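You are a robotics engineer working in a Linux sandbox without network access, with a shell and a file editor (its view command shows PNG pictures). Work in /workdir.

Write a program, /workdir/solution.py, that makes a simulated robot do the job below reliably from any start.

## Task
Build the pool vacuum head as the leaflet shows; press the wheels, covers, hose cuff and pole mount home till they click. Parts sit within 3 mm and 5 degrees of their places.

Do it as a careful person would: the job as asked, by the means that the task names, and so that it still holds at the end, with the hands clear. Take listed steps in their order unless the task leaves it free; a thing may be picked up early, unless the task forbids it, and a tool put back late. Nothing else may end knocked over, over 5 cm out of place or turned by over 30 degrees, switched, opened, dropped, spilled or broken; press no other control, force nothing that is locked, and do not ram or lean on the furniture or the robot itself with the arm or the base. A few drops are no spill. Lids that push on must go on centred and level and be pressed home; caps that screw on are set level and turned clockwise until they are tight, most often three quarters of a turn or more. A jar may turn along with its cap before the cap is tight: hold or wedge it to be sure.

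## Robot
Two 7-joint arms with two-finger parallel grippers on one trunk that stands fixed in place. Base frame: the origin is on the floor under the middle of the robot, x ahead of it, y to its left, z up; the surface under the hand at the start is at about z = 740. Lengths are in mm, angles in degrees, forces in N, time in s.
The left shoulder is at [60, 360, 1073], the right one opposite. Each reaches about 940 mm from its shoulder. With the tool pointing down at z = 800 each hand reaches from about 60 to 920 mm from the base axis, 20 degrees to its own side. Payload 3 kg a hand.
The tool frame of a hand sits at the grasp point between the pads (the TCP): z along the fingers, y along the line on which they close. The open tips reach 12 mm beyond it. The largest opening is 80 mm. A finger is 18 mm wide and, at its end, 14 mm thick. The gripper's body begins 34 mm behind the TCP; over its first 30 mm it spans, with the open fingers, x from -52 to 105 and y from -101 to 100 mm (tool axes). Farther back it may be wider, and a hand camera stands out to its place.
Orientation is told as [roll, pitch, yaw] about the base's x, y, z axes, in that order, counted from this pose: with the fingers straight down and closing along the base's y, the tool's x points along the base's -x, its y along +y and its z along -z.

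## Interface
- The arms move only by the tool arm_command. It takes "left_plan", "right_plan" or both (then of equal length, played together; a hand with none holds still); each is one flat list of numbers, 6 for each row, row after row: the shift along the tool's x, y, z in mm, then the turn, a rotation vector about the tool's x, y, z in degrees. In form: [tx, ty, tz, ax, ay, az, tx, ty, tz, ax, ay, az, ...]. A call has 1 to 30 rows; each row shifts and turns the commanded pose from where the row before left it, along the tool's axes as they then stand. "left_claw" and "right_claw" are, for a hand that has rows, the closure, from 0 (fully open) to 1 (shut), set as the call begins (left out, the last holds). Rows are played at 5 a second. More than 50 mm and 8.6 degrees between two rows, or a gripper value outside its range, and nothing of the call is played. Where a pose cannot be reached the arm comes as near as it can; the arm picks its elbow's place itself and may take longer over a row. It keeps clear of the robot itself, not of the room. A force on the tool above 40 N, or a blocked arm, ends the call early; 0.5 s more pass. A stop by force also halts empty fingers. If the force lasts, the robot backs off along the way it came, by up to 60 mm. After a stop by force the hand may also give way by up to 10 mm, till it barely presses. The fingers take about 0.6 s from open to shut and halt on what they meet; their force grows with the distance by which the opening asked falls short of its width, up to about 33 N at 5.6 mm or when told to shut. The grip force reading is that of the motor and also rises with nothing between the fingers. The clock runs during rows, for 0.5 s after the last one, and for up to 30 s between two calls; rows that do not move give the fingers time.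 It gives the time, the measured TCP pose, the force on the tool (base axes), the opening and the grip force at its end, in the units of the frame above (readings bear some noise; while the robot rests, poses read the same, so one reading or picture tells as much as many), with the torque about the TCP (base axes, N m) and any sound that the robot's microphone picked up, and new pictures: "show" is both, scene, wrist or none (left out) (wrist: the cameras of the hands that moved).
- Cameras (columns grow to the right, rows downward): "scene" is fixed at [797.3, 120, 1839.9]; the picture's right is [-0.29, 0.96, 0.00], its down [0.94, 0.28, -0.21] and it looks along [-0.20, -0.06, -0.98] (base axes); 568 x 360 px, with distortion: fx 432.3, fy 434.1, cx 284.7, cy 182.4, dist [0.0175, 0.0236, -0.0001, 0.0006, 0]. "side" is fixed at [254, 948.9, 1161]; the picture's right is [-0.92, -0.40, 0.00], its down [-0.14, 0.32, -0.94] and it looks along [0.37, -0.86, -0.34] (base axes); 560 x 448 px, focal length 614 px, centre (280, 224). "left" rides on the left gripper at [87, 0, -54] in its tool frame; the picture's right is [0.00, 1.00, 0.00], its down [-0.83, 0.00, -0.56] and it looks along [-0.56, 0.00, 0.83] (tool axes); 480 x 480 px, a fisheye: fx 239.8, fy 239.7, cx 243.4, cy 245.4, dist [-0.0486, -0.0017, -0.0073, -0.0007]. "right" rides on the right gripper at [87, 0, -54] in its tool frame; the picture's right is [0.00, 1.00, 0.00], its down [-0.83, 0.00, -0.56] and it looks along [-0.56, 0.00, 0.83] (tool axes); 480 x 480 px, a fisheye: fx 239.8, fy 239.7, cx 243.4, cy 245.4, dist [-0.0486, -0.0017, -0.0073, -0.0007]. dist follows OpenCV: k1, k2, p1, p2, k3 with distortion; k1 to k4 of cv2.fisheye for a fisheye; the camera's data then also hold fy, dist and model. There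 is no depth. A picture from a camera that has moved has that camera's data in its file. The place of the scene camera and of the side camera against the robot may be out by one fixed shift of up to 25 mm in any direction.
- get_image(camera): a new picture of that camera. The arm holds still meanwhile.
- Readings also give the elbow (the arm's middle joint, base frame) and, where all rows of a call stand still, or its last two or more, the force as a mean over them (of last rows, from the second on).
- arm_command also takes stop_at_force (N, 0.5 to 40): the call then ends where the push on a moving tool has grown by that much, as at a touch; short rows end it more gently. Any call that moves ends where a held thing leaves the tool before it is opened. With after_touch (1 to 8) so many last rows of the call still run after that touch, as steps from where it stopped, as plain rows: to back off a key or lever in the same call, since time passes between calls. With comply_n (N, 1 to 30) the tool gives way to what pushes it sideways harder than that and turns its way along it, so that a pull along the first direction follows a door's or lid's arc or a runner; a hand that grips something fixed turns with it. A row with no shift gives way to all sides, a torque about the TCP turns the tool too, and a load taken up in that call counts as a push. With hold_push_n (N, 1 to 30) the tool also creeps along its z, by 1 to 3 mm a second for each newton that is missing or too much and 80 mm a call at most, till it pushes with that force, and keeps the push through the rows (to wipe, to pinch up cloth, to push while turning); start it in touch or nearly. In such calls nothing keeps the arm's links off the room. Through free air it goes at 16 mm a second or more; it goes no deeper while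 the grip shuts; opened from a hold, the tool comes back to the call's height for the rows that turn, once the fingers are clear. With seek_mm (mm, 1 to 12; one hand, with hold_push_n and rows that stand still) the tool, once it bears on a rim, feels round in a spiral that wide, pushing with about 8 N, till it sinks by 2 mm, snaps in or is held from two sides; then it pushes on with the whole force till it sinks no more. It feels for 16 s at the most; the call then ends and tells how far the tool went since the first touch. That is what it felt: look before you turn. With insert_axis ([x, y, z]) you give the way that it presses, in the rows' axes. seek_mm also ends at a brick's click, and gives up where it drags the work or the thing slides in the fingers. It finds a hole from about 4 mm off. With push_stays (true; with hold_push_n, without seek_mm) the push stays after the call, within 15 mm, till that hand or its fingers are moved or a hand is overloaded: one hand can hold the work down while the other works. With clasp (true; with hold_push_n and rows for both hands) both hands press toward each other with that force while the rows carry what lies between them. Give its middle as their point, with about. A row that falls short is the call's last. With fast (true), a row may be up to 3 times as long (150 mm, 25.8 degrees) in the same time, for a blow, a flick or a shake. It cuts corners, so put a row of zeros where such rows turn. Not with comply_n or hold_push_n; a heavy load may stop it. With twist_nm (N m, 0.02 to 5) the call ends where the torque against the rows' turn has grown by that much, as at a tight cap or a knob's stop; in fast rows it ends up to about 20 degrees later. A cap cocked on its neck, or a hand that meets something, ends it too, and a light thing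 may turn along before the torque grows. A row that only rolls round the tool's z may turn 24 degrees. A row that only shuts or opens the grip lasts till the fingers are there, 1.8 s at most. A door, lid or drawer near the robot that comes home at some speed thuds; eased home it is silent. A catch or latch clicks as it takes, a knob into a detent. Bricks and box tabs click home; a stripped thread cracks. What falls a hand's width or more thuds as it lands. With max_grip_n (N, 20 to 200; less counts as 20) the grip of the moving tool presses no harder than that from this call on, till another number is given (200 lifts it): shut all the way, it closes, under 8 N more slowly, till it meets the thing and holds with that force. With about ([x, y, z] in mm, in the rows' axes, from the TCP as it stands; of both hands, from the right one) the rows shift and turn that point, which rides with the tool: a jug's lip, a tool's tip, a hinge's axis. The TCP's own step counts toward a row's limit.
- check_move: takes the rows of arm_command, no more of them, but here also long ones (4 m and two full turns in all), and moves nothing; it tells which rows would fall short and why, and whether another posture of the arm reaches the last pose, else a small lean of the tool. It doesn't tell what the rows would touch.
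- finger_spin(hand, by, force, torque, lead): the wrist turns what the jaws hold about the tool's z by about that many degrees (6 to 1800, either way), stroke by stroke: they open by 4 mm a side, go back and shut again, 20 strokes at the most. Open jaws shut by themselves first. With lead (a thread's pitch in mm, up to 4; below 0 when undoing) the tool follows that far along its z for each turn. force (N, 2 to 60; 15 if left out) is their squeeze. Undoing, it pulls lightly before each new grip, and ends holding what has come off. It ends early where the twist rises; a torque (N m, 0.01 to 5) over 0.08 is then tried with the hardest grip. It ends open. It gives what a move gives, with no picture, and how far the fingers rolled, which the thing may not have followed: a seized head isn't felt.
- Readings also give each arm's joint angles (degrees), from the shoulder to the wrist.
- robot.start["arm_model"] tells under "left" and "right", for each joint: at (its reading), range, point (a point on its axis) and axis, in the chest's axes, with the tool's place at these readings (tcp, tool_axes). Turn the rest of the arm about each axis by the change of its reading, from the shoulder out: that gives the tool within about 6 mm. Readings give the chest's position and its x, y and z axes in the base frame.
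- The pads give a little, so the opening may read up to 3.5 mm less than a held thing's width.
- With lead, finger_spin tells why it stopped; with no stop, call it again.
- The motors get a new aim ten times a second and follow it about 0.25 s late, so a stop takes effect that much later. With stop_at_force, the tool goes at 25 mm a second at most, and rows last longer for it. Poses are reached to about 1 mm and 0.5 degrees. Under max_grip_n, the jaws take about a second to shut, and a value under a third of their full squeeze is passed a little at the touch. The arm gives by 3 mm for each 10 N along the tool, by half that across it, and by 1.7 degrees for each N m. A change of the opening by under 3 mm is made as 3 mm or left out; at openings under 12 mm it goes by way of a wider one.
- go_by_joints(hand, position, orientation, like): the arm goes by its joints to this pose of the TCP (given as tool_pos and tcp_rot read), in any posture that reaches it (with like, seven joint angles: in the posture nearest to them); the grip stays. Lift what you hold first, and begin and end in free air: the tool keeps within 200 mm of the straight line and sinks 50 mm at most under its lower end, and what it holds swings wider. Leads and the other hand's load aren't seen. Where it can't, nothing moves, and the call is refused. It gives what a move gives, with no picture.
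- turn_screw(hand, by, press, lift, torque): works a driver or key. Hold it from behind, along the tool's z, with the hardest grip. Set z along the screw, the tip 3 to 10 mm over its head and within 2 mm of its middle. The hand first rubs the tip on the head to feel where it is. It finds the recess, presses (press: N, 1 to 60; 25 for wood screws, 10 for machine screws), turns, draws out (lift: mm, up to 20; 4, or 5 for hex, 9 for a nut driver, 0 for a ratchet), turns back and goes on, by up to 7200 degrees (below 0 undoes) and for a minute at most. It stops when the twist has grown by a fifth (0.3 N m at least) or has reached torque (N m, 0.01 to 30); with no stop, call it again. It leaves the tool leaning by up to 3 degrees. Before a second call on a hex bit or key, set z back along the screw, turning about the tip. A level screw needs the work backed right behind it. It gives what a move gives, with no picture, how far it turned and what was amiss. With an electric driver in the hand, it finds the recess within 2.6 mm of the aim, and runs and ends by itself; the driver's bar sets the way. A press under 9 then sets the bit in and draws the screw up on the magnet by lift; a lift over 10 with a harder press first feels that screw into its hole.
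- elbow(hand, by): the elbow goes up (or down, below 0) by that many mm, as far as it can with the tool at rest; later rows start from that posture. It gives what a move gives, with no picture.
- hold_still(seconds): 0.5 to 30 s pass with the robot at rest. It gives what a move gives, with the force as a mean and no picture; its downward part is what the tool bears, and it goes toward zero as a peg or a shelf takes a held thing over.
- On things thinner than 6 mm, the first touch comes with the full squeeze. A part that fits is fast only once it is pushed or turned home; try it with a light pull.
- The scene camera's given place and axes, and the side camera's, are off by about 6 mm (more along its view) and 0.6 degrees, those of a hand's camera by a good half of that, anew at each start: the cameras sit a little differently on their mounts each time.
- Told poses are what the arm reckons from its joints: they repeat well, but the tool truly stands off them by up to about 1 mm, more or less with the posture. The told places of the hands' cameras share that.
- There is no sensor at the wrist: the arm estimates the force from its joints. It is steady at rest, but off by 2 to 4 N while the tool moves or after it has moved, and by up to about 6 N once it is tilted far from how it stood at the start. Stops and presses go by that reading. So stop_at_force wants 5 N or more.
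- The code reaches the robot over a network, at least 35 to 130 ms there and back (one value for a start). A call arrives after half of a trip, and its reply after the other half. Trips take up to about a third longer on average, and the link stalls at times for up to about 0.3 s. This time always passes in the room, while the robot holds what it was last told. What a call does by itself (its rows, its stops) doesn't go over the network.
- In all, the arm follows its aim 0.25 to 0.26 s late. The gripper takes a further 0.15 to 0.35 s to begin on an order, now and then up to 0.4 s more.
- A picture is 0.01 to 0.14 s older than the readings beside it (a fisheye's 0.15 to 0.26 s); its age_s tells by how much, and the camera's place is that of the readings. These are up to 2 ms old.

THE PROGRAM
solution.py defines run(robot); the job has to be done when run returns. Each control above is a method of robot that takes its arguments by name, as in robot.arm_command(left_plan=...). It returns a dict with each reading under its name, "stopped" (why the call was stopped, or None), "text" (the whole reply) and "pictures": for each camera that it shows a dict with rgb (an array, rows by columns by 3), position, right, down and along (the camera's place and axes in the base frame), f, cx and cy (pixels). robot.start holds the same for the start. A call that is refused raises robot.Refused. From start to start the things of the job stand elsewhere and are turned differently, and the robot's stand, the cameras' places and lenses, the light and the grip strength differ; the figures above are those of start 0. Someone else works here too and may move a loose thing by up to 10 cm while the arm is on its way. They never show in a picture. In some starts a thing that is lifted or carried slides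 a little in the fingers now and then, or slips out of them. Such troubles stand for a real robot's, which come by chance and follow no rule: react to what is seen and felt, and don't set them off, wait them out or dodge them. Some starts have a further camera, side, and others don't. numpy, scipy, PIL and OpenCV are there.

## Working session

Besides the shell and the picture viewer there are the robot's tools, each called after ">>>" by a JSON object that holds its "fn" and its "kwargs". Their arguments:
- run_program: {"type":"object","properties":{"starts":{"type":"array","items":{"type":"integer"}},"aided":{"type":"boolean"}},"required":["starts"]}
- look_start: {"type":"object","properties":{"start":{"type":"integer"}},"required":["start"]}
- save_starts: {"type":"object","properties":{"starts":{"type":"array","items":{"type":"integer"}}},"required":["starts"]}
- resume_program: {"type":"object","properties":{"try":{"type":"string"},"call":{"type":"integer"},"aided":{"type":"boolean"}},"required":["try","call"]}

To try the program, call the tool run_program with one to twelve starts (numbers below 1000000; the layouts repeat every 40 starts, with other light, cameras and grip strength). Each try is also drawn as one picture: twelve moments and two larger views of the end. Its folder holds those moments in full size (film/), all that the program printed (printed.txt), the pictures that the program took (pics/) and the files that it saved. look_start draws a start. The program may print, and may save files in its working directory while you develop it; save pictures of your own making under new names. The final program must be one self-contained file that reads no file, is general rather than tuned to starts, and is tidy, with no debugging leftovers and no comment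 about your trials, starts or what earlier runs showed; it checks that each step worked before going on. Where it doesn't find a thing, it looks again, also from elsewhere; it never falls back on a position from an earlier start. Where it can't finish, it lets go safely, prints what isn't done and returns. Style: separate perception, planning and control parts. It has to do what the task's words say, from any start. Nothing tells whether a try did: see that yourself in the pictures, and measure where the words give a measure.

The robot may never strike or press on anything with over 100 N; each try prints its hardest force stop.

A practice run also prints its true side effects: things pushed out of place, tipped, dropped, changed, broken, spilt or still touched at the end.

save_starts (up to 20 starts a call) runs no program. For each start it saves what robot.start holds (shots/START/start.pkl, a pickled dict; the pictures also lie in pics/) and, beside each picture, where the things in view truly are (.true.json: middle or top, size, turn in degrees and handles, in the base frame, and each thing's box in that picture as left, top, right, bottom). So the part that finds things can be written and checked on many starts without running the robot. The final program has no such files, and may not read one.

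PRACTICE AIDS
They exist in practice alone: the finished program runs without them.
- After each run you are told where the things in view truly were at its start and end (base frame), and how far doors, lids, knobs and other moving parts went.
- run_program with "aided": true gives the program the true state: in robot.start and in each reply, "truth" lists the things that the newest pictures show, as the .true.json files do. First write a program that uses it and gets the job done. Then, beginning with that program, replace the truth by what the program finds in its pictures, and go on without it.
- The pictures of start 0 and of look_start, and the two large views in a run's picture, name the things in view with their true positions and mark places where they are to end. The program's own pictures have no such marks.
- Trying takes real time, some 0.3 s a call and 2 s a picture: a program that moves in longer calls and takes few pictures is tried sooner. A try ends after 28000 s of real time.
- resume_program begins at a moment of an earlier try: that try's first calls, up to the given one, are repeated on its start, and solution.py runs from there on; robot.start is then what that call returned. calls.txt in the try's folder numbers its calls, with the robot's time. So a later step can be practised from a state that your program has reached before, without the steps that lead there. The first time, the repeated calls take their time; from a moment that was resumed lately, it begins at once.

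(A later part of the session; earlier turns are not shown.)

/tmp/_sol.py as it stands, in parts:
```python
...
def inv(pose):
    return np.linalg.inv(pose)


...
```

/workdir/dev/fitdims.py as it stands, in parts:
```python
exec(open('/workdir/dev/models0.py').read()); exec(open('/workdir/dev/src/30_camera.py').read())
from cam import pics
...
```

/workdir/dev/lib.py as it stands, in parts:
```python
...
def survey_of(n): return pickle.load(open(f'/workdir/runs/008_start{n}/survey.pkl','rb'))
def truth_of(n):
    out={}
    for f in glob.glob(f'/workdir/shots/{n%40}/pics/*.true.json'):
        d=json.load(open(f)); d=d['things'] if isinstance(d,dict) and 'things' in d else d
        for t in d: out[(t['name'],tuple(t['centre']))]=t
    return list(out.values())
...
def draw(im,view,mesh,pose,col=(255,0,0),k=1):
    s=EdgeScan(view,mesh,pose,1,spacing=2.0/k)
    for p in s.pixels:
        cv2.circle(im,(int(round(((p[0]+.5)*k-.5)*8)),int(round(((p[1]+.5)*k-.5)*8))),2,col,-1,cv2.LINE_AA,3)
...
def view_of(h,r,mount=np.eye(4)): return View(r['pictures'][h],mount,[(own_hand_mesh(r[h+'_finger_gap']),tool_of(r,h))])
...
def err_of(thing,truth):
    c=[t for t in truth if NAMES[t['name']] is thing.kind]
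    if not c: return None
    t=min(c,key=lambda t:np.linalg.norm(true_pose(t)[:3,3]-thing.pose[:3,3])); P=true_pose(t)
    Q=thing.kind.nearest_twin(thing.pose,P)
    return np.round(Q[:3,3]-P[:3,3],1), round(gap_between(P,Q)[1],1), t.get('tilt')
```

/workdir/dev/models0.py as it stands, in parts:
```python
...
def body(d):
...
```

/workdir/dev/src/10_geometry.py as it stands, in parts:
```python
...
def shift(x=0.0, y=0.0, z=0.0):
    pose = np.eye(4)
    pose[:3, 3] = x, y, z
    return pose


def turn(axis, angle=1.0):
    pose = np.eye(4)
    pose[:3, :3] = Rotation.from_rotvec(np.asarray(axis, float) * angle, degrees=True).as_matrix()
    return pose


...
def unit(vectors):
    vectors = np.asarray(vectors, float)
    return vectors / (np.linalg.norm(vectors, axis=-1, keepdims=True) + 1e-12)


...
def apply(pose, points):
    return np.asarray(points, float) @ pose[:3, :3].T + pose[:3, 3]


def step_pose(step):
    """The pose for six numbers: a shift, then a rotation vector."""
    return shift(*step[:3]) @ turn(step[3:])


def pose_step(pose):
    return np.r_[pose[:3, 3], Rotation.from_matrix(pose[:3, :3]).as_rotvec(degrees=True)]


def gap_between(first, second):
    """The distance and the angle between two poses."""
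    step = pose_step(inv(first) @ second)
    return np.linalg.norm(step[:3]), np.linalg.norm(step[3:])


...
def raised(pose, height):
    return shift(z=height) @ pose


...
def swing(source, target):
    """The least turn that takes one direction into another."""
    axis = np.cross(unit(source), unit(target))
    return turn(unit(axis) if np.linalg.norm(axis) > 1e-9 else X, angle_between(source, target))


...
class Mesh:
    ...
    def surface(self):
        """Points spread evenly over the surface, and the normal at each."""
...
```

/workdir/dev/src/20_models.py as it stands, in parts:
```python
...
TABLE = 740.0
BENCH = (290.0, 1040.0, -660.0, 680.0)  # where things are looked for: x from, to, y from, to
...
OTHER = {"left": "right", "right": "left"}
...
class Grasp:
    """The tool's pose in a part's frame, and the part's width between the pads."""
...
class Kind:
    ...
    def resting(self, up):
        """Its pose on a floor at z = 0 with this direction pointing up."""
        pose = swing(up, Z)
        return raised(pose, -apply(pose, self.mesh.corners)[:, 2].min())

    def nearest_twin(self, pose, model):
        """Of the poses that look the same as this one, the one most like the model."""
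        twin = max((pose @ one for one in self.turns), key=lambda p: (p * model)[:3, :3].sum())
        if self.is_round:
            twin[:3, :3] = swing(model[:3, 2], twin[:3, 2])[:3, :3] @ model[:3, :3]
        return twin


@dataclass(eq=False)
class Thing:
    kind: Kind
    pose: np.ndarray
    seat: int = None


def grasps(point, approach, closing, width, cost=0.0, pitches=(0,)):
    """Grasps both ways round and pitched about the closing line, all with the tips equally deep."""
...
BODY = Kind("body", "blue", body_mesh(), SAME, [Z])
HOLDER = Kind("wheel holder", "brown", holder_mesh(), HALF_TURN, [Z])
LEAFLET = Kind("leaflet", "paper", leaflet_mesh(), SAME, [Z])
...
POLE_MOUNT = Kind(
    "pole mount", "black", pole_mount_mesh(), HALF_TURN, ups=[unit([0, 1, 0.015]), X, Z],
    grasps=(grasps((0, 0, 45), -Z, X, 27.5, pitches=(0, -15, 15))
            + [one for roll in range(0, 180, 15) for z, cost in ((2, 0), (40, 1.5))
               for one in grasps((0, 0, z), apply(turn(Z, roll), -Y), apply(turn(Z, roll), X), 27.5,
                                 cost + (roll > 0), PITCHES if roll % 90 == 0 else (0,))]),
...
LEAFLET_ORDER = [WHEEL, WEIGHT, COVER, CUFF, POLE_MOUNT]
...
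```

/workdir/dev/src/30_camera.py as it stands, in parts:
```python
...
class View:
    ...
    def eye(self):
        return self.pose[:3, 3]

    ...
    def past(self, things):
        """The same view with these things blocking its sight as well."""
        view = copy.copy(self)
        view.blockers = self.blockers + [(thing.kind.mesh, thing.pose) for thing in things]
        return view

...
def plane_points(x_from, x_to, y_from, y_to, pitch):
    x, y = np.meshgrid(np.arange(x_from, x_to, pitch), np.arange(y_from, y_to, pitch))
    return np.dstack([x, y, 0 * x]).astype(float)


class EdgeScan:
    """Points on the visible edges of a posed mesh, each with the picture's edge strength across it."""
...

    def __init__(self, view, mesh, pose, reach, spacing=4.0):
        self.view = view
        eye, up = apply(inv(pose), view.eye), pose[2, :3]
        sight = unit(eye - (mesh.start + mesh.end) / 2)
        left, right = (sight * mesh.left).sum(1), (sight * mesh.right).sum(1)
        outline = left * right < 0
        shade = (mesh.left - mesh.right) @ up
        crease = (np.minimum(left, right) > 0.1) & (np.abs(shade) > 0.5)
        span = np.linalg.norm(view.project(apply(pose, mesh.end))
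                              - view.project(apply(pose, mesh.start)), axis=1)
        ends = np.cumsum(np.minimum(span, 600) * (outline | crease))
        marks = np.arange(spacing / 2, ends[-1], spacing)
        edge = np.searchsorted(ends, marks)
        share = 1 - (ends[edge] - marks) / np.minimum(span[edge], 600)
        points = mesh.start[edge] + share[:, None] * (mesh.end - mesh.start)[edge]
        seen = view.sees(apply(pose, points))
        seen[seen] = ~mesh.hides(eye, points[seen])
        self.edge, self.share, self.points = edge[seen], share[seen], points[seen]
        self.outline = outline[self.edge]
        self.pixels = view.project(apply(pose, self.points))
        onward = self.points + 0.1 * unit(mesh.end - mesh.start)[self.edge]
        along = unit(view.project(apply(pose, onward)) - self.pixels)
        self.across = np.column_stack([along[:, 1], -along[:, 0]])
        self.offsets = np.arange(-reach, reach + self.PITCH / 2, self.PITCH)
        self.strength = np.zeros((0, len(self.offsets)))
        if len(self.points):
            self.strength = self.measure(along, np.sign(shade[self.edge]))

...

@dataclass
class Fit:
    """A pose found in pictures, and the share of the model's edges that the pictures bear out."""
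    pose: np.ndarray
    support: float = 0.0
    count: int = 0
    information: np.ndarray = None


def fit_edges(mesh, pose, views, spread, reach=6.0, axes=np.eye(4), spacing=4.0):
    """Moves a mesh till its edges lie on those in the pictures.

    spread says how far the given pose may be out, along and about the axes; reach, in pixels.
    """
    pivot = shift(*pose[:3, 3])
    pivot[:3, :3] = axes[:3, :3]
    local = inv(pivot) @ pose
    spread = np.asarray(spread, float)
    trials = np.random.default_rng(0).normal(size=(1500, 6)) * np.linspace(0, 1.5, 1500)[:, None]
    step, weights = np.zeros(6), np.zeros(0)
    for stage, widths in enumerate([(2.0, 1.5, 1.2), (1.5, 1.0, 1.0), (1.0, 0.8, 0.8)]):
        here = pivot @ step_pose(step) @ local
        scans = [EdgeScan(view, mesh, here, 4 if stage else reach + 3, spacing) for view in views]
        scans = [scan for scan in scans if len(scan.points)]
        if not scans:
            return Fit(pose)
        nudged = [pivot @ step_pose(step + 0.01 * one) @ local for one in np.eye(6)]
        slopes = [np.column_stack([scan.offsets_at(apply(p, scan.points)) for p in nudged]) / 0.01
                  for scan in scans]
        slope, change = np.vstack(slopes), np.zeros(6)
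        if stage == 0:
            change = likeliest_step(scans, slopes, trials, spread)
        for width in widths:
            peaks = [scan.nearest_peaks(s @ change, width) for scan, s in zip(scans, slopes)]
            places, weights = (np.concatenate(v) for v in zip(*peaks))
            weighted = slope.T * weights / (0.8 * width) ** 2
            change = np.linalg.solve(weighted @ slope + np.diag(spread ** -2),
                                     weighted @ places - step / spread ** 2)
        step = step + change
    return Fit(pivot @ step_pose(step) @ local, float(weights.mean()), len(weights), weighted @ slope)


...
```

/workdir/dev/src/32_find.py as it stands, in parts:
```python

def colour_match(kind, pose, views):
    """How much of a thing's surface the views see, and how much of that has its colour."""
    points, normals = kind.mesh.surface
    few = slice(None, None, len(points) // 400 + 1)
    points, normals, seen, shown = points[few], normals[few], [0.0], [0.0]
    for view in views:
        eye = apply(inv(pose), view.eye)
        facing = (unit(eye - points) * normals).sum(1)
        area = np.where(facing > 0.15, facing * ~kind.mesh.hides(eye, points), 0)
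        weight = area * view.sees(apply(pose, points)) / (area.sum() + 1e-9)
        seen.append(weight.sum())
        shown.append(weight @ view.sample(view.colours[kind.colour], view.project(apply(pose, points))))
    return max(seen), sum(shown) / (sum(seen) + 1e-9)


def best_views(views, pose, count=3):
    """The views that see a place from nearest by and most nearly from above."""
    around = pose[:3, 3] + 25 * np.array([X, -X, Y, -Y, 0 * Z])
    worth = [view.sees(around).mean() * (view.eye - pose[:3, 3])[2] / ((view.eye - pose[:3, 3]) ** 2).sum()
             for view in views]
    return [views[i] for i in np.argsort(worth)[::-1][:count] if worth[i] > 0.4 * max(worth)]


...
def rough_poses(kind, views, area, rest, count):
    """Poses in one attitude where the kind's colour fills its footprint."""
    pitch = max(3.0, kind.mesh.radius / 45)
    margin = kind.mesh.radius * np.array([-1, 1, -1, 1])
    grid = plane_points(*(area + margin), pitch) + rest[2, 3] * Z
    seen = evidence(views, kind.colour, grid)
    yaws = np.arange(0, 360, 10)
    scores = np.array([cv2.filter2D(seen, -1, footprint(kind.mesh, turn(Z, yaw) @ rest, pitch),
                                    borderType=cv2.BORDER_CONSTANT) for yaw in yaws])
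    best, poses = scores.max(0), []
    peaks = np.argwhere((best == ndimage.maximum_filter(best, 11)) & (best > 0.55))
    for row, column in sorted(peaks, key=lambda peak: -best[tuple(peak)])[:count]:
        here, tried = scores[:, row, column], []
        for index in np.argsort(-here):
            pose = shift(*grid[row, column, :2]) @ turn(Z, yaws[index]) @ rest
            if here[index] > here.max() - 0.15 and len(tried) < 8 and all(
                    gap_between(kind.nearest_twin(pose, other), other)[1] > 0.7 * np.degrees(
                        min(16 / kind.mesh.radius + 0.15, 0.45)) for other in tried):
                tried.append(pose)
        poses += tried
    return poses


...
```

```bash
cd /workdir/dev; python - <<'E'
p='src/30_camera.py'; s=open(p).read()
old=s[s.index('def fit_edges('):s.index('    local = inv(pivot) @ pose')]
new='''def fit_edges(mesh, pose, views, spread, reach=6.0, pivot=None):
    """Moves a mesh till its edges lie on those in the pictures.

    spread says how far the given pose may be out, along and about the pivot's axes (the base's
    axes through the mesh's origin if none is given); reach says the same in pixels.
    """
    pivot = shift(*pose[:3, 3]) if pivot is None else pivot
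'''
s=s.replace(old,new)
s=s.replace("4 if stage else reach + 3, spacing) for view","4 if stage else reach + 3) for view")
s=s.replace('''    def __init__(self, view, mesh, pose, reach, spacing=4.0):''','''    def __init__(self, view, mesh, pose, reach):''')
s=s.replace('''        marks = np.arange(spacing / 2, ends[-1], spacing)
''','''        spacing = np.clip(ends[-1] / 700, 3, 8)
        marks = np.arange(spacing / 2, ends[-1], spacing)
''')
s=s.replace('''            weighted = slope.T * weights / (0.8 * width) ** 2
''','''            weighted = slope.T * weights / (0.8 * width) ** 2 / (1 + weights.sum() / (80 * len(scans)))
''')
open(p,'w').write(s)
p='src/20_models.py'; s=open(p).read()
s=s.replace('''class Thing:
    kind: Kind
    pose: np.ndarray
    seat: int = None
''','''class Thing:
    """One thing. It is loose, held, seated, or lost; a lost one keeps the pose it had last."""
    kind: Kind
    pose: np.ndarray = None
    state: str = "lost"
    seat: int = None
''')
open(p,'w').write(s)
p='lib.py'; s=open(p).read()
s=s.replace("s=EdgeScan(view,mesh,pose,1,spacing=2.0/k)","s=EdgeScan(view,mesh,pose,1)")
open(p,'w').write(s)
p='src/32_find.py'; s=open(p).read()
s=s[:s.index('@dataclass\nclass Sighting')]+'''@dataclass
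class Sighting:
    """A kind at a pose, and how well the pictures show it there, from 0 to 1."""
    kind: Kind
    pose: np.ndarray
    quality: float

    def overlaps(self, other):
        for one, two in ((self, other), (other, self)):
            low, high = two.kind.mesh.corners.min(0), two.kind.mesh.corners.max(0)
            core = apply(inv(two.pose) @ one.pose, 0.7 * one.kind.mesh.surface[0])
            if ((core > low) & (core < high)).all(1).mean() > 0.3:
                return True
        return False


def sight(kind, pose, views, spread, reach):
    """Fits a kind near a pose and judges the fit by its edges and its colour."""
    fit = fit_edges(kind.mesh, pose, views, spread, reach)
    seen, shown = colour_match(kind, fit.pose, views)
    return Sighting(kind, kind.nearest_twin(fit.pose, pose), fit.support * shown * min(1.0, seen / 0.5))


def sight_lying(kind, pose, views, play):
    """Sights a thing that lies about this far from a pose, and settles it on the table if it fits."""
    nearest = min(np.linalg.norm(view.eye - pose[:3, 3]) for view in views)
    angle = np.degrees(play / kind.mesh.radius)
    tilt = 0.3 if len(kind.ups) == 1 else angle
    free = sight(kind, pose, views, [play, play, play / 2, tilt, tilt, 1.5 * angle], 4 + 400 * play / nearest)
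    up = max((twin[:3, :3] @ up for twin in kind.turns for up in kind.ups), key=lambda up: up @ free.pose[2, :3])
    if kind.is_round and abs(up[2]) < 0.99:
        up = np.r_[unit(free.pose[2, :2]) * np.hypot(*up[:2]), up[2]]
    rest = swing(free.pose[:3, :3] @ up, Z) @ free.pose
    rest[:3, 3] = *free.pose[:2, 3], TABLE - (kind.mesh.corners @ rest[2, :3]).min() * bool(kind.seats)
    if gap_between(rest, free.pose)[0] > 6 or gap_between(rest, free.pose)[1] > 10:
        return free
    level = min(0.5, 30 / kind.mesh.radius)
    settled = sight(kind, rest, views, [2, 2, 0.5, level, level, angle / 2], 4 + 400 / nearest)
    settled.quality *= 1.1
    return max(free, settled, key=lambda one: one.quality)


def find(kinds, views, known, area, thorough):
    """Looks for one thing of each listed kind, all of one colour, where no known thing is."""
    colour = kinds[0].colour
    alike = [thing for thing in known if colour == "paper" or thing.kind.colour in (colour, "paper")]
    masked, open_views = ([view.past(things) for view in views] for things in (alike, known))
    sightings = []
    for kind in dict.fromkeys(kinds):
        rests = [raised(kind.resting(up), TABLE) for up in kind.ups]
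        if thorough and kind.seats:
            rests += [raised(kind.resting(unit(up + 0.5 * way)), TABLE + 8) for up in kind.ups[:2]
                      for way in (X, -X, Y, -Y, Z) if abs(way @ up) < 0.5]
            rests += [raised(rest, 20) for rest in rests]
        for rest in rests:
            for pose in rough_poses(kind, masked, area, rest, kinds.count(kind) + 1):
                near = best_views(open_views, pose)
                if near:
                    sightings.append(sight_lying(kind, pose, near, 5 + kind.mesh.radius / 30))
                    sightings[-1].quality *= 1.0 if rest is rests[0] else 0.95
    wanted, found = list(kinds), []
    for one in sorted(sightings, key=lambda one: -one.quality):
        if one.kind in wanted and one.quality > CREDIBLE and not any(one.overlaps(other) for other in found + alike):
            wanted.remove(one.kind)
            found.append(one)
    return found


def camera_mount(views, body):
    """How a hand's camera truly sits against its told pose, from views of the body at rest.

    Returns the mount and the worst misfit of a view, in units of what a view may be out.
    """
    unknowns = np.zeros(9)
    prior = np.array([4, 4, 6, 0.4, 0.4, 0.4, 20, 20, 5])

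    def model(values):
        return step_pose(values[:6]), shift(*values[6:8]) @ body @ turn(Z, values[8])

    def misfits(values):
        mount, pose = model(values)
        seen = [told @ mount @ relative for told, relative, _ in samples]
        return np.concatenate([values / prior] + [
            weight @ np.r_[(one - pose)[:3, 3], pose_step(one @ inv(pose))[3:]]
            for one, (_, _, weight) in zip(seen, samples)])

    for play, reach in ((7.0, 16), (3.0, 6)):
        mount, pose = model(unknowns)
        samples, spread = [], play * np.array([1, 1, 1, 0.15, 0.15, 0.2])
        for view in views:
            view.pose = view.told @ mount
            fit = fit_edges(BODY.mesh, pose, [view], spread, reach)
            if fit.support > 0.35 and fit.count > 100:
                wobble = 0.3 + np.linalg.norm(view.eye - pose[:3, 3]) / 700
                noise = inv(fit.information + np.diag(spread ** -2)) + np.diag([wobble] * 3 + [0.1] * 3) ** 2
                samples.append((view.told, inv(view.pose) @ fit.pose, np.linalg.cholesky(inv(noise)).T))
        if len(samples) < max(3, len(views) - 3):
            return np.eye(4), np.inf
        unknowns = least_squares(misfits, unknowns, loss="soft_l1", f_scale=2).x
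    return model(unknowns)[0], np.abs(misfits(unknowns)[9:]).max()


@dataclass
class Hold:
    """A part in a hand: its grasp as last seen, and as the pads took it or it last slid to."""
    thing: Thing
    grasp: Grasp
    anchor: np.ndarray

    @classmethod
    def taken(cls, thing, tool, grasp):
        """The pads centre and square the part; only its place in their plane is left to chance."""
        kind = thing.kind
        actual = inv(kind.nearest_twin(thing.pose, tool @ inv(grasp.pose))) @ tool
        anchor = grasp.pose @ step_pose(pose_step(inv(grasp.pose) @ actual) * [1, 0, 1, 0, 1, 0])
        return cls(thing, Grasp(anchor, grasp.width), anchor)

    def see(self, tool, views, height=None):
        """Fits the part in the fingers and tells whether it is there; height is its felt z, if any."""
        kind, pose = self.thing.kind, tool @ inv(self.anchor)
        twist = np.r_[0, 0, 0, 2.5 * np.abs(self.anchor[2, :3])] * (kind is POLE_MOUNT)
        firm, loose = twist + [0.6, 0.25, 0.6, 0.3, 0.7, 0.3], twist + [4, 0.3, 4, 0.4, 7, 0.4]
        if height is not None:
            pose, firm[[0, 2, 4]] = raised(pose, height - pose[2, 3]), (2.0, 0.3, 1.5)
        best = fit_edges(kind.mesh, pose, views, firm, 5, tool)
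        enough = best.support + 0.07
        for pitch in (0, -18, 18, -36, 36):
            slid = fit_edges(kind.mesh, tool @ turn(Y, pitch) @ inv(self.anchor), views, loose, 22, tool)
            slid = fit_edges(kind.mesh, slid.pose, views, np.minimum(loose, 2), 5, tool)
            if slid.support > max(enough, best.support):
                best = slid
            if best.support > 0.5:
                break
        self.grasp = Grasp(inv(kind.nearest_twin(best.pose, pose)) @ tool, self.grasp.width)
        self.thing.pose = tool @ inv(self.grasp.pose)
        if best.support > enough or height is not None:
            self.anchor = self.grasp.pose
        return best.support > 0.3


class Scene:
    """What is known of all the things on the table."""

    def __init__(self):
        parts = [Thing(kind) for kind in LEAFLET_ORDER for _ in kind.seats]
        self.body, self.leaflet = Thing(BODY), Thing(LEAFLET)
        self.things = [self.body, self.leaflet, Thing(HOLDER)] + parts

    def among(self, *states):
        return [thing for thing in self.things if thing.state in states]

    def besides(self, thing=None):
        """All that stands on the table but this thing, as far as its place is known."""
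        return [other for other in self.among("loose", "seated", "lost")
                if other is not thing and other.pose is not None]

    def free_seats(self, kind):
        taken = [thing.seat for thing in self.among("seated") if thing.kind is kind]
        return [seat for seat in range(len(kind.seats)) if seat not in taken]

    def place(self, thing, pose):
        """Notes where a thing lies; what sits on the body goes with the body."""
        thing.pose, thing.state = pose, "loose"
        for part in self.among("seated"):
            part.pose = self.body.pose @ part.kind.seats[part.seat]

    def views_of(self, thing, views):
        others = [other for other in self.among("loose", "seated", "held") if other is not thing]
        return [view.past(others) for view in views]

    def follow(self, thing, views, play=3.0):
        """Fits a thing anew near its known pose; it counts as lost if the views don't show it there."""
        one = sight_lying(thing.kind, thing.pose, self.views_of(thing, views), play)
        if one.quality > CREDIBLE:
            self.place(thing, one.pose)
        else:
            thing.state = "lost"
        return thing.state == "loose"

    def review(self, view, but=()):
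        """Follows all loose things that are in plain sight, and searches the view for the lost."""
        for thing in self.among("loose"):
            near = np.linalg.norm(view.eye - thing.pose[:3, 3]) < 280 + thing.kind.mesh.radius
            if near and thing not in but:
                seen, shown = colour_match(thing.kind, thing.pose, self.views_of(thing, [view]))
                if seen > (0.3 if thing is self.body else 0.8) and (shown < 0.8 or thing is self.body):
                    self.follow(thing, [view], 4.0)
        self.search([view], area=np.repeat(view.eye[:2], 2) + [-260, 260, -260, 260])

    def search(self, views, things=None, area=BENCH, thorough=False):
        """Looks for lost things, colour by colour, the large ones first."""
        for colour in ("blue", "paper", "brown", "yellow", "white", "black", "grey"):
            lost = [thing for thing in things or self.things if thing.state == "lost" and thing.kind.colour == colour]
            if lost:
                known = self.among("loose", "seated", "held")
                for one in find([thing.kind for thing in lost], views, known, area, thorough):
                    self.place(next(t for t in lost if t.kind is one.kind and t.state == "lost"), one.pose)
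'''
s=s.replace("\n\ndef colour_match(","\n\nCREDIBLE = 0.3   # the least quality of a sighting that counts\n\n\ndef colour_match(",1)
s=s.replace("grid = plane_points(*(area + margin), pitch)","grid = plane_points(*np.add(area, margin), pitch)")
open(p,'w').write(s)
E
cat > t.py <<'E'
from lib import *
import lib
_s=sight_lying
for n in map(int,sys.argv[1:]):
    t0=time.time(); st,log=survey_of(n); tr=truth_of(n)
    views=[view_of(h,r) for h,r in log]; sc=Scene()
    sc.search(views,[sc.body,sc.leaflet]); t1=time.time()
    B=shift(*sc.body.pose[:2,3],740)@turn(Z,np.degrees(np.arctan2(sc.body.pose[1,0],sc.body.pose[0,0])))
    for i,h in enumerate(OTHER):
        m,w=camera_mount(views[4*i:4*i+4],B); print('   ',h,pose_step(m).round(1),round(w,1))
        for v in views[4*i:4*i+4]: v.pose=v.told@m
    t2=time.time(); sc.search(views)
    print('start',n,'times',round(t1-t0,1),round(t2-t1,1),round(time.time()-t2,1))
    print('  '+'; '.join(f"{t.kind.name[:6]} "+(t.state if t.pose is None else (lambda e: '-' if e is None else f"{np.linalg.norm(e[0]):.1f}/{e[1]}")(err_of(t,tr))+f" q{_s(t.kind,t.pose,best_views(sc.views_of(t,views),t.pose),1).quality:.2f}") for t in sc.things))
E
export OMP_NUM_THREADS=1 OPENBLAS_NUM_THREADS=1; (python t.py 3 39 4 6 20 22 > /tmp/a.txt 2>&1 &  python t.py 29 36 37 0 17 11 > /tmp/b.txt 2>&1; wait); cat /tmp/a.txt /tmp/b.txt
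```

```text
    left [ 0.1  1.1 -5.5 -0.5  0.2  0.1] 1.2
    right [-0.  -0.3  0.5 -0.3 -0.2  0.2] 1.3
start 3 times 2.3 0.7 13.2
  body 3.9/0.4 q0.54; leafle 2.4/0.4 q0.56; wheel  4.8/0.1 q0.65; wheel 5.7/0.1 q0.65; wheel 5.3/0.2 q0.61; wheel 5.9/0.2 q0.47; wheel 5.8/0.1 q0.43; weight 3.2/0.9 q0.68; weight 2.1/0.5 q0.68; weight 2.5/0.6 q0.64; weight 4.9/2.6 q0.46; cover 2.7/0.3 q0.59; cover 5.5/0.6 q0.48; hose c 5.6/0.8 q0.69; pole m 5.5/0.3 q0.57
    left [-0.1  0.7 -2.7 -0.1  0.4 -0. ] 1.7
    right [-0.1 -0.4  1.3 -0.   0.2 -0.2] 1.1
start 39 times 2.2 0.7 11.4
  body 1.7/0.4 q0.65; leafle 9.3/0.6 q0.59; wheel  1.1/0.2 q0.48; wheel 1.8/0.1 q0.53; wheel 1.5/0.3 q0.52; wheel 1.9/0.1 q0.51; wheel lost; weight 1.7/0.4 q0.75; weight 1.7/0.1 q0.74; weight 1.6/0.1 q0.69; weight 1.4/0.4 q0.68; cover 0.9/0.7 q0.67; cover 2.0/0.1 q0.55; hose c 1.6/0.3 q0.50; pole m 1.4/0.1 q0.60
    left [ 0.   2.2 -7.6 -0.  -0.1  0.2] 1.1
    right [ 0.   2.  -6.4 -0.3  0.  -0.2] 1.0
start 4 times 1.7 0.7 12.7
  body 9.7/0.1 q0.63; leafle - q0.52; wheel  5.1/0.4 q0.71; wheel 4.6/0.2 q0.64; wheel 4.9/0.2 q0.63; wheel 4.0/0.1 q0.57; wheel 3.7/0.2 q0.50; weight 2.5/0.3 q0.69; weight 2.9/0.2 q0.68; weight 2.7/0.6 q0.66; weight 2.3/0.3 q0.60; cover 2.1/0.7 q0.64; cover 1.8/0.1 q0.57; hose c 5.9/1.6 q0.49; pole m 4.2/0.3 q0.55
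    left [-0.1 -0.2  0.1 -0.3  0.4 -0.2] 1.2
    right [-0.1  1.2 -3.3 -0.3 -0.1 -0.1] 1.0
start 6 times 2.2 0.8 12.2
  body 0.4/0.2 q0.57; leafle - q0.48; wheel  2.8/0.4 q0.62; wheel 3.7/0.1 q0.50; wheel 2.6/0.1 q0.51; wheel 3.8/0.1 q0.49; wheel 3.3/0.1 q0.41; weight 4.5/0.5 q0.60; weight 5.0/0.2 q0.57; weight 2.3/0.5 q0.58; weight 4.6/89.9 q0.51; cover 4.7/0.4 q0.69; cover 4.4/0.2 q0.68; hose c 2.5/0.3 q0.37; pole m 3.2/0.2 q0.58
    left [-0.1  0.5 -1.6 -0.1  0.   0.2] 1.0
    right [-0.1  1.2 -4.2 -0.1 -0.1 -0.1] 1.0
start 20 times 2.0 0.7 11.8
  body 1.5/0.2 q0.70; leafle - q0.58; wheel  1.6/0.3 q0.61; wheel 1.9/0.1 q0.60; wheel 1.8/0.2 q0.54; wheel 0.8/0.2 q0.49; wheel lost; weight 1.2/0.4 q0.76; weight 1.2/0.6 q0.72; weight 1.3/0.7 q0.69; weight 1.0/0.3 q0.63; cover 3.3/0.5 q0.65; cover 3.3/0.5 q0.63; hose c 1.9/0.8 q0.63; pole m 1.8/0.1 q0.64
    left [ 0.   0.9 -3.3 -0.   0.   0.1] 0.9
    right [-0.   0.7 -2.6 -0.5 -0.1  0.1] 1.2
start 22 times 2.0 0.8 11.7
  body 2.2/0.4 q0.67; leafle 1.5/0.5 q0.61; wheel  2.1/0.2 q0.65; wheel 1.7/0.3 q0.68; wheel 2.2/0.2 q0.58; wheel 2.2/22.8 q0.62; wheel 1.8/0.3 q0.50; weight 1.7/0.4 q0.71; weight 1.5/0.4 q0.70; weight 2.1/0.1 q0.69; weight 2.6/0.4 q0.65; cover 1.9/0.5 q0.70; cover 1.3/0.3 q0.62; hose c 2.3/0.7 q0.64; pole m 1.5/0.2 q0.70
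    left [ 0.1  1.2 -3.7  0.  -0.1 -0.2] 1.1
    right [  0.3   2.6 -10.    0.1   0.1   0. ] 1.5
start 29 times 2.5 0.5 11.9
  body 4.1/0.3 q0.52; leafle - q0.40; wheel  2.5/0.5 q0.66; wheel 3.0/0.2 q0.68; wheel 2.4/0.2 q0.55; wheel 2.3/0.3 q0.55; wheel 2.5/0.1 q0.52; weight 6.7/0.3 q0.65; weight 4.7/0.4 q0.56; weight 2.4/90.0 q0.56; weight 4.8/0.3 q0.49; cover 6.7/0.7 q0.62; cover 6.6/0.4 q0.59; hose c 2.1/0.3 q0.60; pole m 2.5/0.5 q0.63
    left [ 0.3  0.1  0.3 -0.1 -0.4 -0.1] 1.2
    right [-0.   1.2 -4.4 -0.3 -0.1 -0.2] 1.8
start 36 times 2.2 0.6 12.5
  body 5.7/0.4 q0.50; leafle - q0.35; wheel  4.3/0.3 q0.50; wheel 4.4/0.1 q0.41; wheel 2.9/0.1 q0.41; wheel 3.9/0.2 q0.39; wheel 3.3/0.0 q0.36; weight 1.2/0.5 q0.63; weight 1.7/0.5 q0.63; weight 2.0/0.9 q0.58; weight 1.8/0.5 q0.52; cover 2.0/0.3 q0.64; cover 1.6/0.8 q0.59; hose c 3.8/0.3 q0.41; pole m 3.9/0.3 q0.49
    left [ 0.2  0.7 -2.4 -0.3 -0.  -0. ] 1.5
    right [-0.2  0.8 -2.8 -0.1 -0.2  0.2] 1.3
start 37 times 1.9 0.7 12.6
  body 2.3/0.2 q0.61; leafle - q0.64; wheel  2.9/0.5 q0.60; wheel 2.7/0.1 q0.66; wheel 3.1/0.3 q0.63; wheel 3.4/0.2 q0.56; wheel 6.0/4.3 q0.45; weight 2.3/1.1 q0.62; weight 1.3/0.4 q0.61; weight 4.6/3.4 q0.61; weight 4.4/15.6 q0.40; cover 1.2/0.2 q0.64; cover 2.4/0.5 q0.54; hose c 2.4/0.2 q0.68; pole m 2.8/0.1 q0.70
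    left [ 0.1 -1.2  4.   0.1 -0.2  0. ] 0.9
    right [ 0.  -1.6  4.4 -0.1 -0.1 -0.3] 0.9
start 0 times 2.7 0.8 12.3
  body 5.0/0.1 q0.62; leafle - q0.51; wheel  3.9/0.4 q0.67; wheel 4.5/0.2 q0.64; wheel 4.0/0.2 q0.65; wheel 4.0/0.3 q0.61; wheel 3.8/0.2 q0.61; weight 2.3/0.8 q0.68; weight 1.4/89.9 q0.57; weight 3.7/0.2 q0.52; weight 3.6/0.4 q0.51; cover 1.9/0.6 q0.68; cover 1.7/0.1 q0.64; hose c 3.3/0.4 q0.61; pole m 3.5/0.2 q0.62
    left [-0.  -1.   3.2 -0.2 -0.2 -0. ] 1.6
    right [-0.   2.3 -8.3 -0.2 -0.1 -0.2] 1.0
start 17 times 2.3 0.8 12.9
  body 1.2/0.5 q0.52; leafle 8.5/0.2 q0.50; wheel  1.6/0.3 q0.59; wheel 2.2/0.3 q0.49; wheel 2.0/0.2 q0.46; wheel 2.4/0.0 q0.45; wheel 2.8/0.1 q0.42; weight 5.0/0.5 q0.72; weight 4.1/0.2 q0.68; weight 4.0/0.6 q0.67; weight 2.8/1.0 q0.53; cover 4.3/0.7 q0.69; cover 2.6/0.8 q0.42; hose c 2.8/1.7 q0.46; pole m 1.3/0.3 q0.64
    left [ 0.2 -0.2  0.3 -0.2 -0.1  0.1] 1.3
    right [-0.   0.8 -2.6 -0.2 -0.1  0. ] 1.0
start 11 times 2.4 0.7 12.7
  body 3.6/0.2 q0.63; leafle - q0.65; wheel  4.0/0.3 q0.65; wheel 3.4/0.2 q0.67; wheel 4.2/0.2 q0.61; wheel 3.9/0.1 q0.55; wheel 3.9/0.1 q0.53; weight 3.3/0.7 q0.70; weight 3.1/0.3 q0.63; weight 3.7/0.6 q0.58; weight 6.4/4.5 q0.58; cover 3.7/0.4 q0.75; cover 1.1/8.2 q0.54; hose c 2.3/0.6 q0.56; pole m 3.4/0.1 q0.68
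```

```bash
cd /workdir/dev; ls src; wc -l src/*; sed -n 1,12p src/32_find.py; grep -n "^def \|^class " src/32_find.py
```

```text
10_geometry.py
20_models.py
30_camera.py
32_find.py
40_planning.py
  190 src/10_geometry.py
  206 src/20_models.py
  206 src/30_camera.py
  271 src/32_find.py
  355 src/40_planning.py
 1228 total


CREDIBLE = 0.3   # the least quality of a sighting that counts


def colour_match(kind, pose, views):
    """How much of a thing's surface the views see, and how much of that has its colour."""
    points, normals = kind.mesh.surface
    few = slice(None, None, len(points) // 400 + 1)
    points, normals, seen, shown = points[few], normals[few], [0.0], [0.0]
    for view in views:
        eye = apply(inv(pose), view.eye)
6:def colour_match(kind, pose, views):
21:def best_views(views, pose, count=3):
29:def evidence(views, colour, grid):
42:def footprint(mesh, pose, pitch):
52:def rough_poses(kind, views, area, rest, count):
76:class Sighting:
91:def sight(kind, pose, views, spread, reach):
98:def sight_lying(kind, pose, views, play):
117:def find(kinds, views, known, area, thorough):
143:def camera_mount(views, body):
178:class Hold:
215:class Scene:
```

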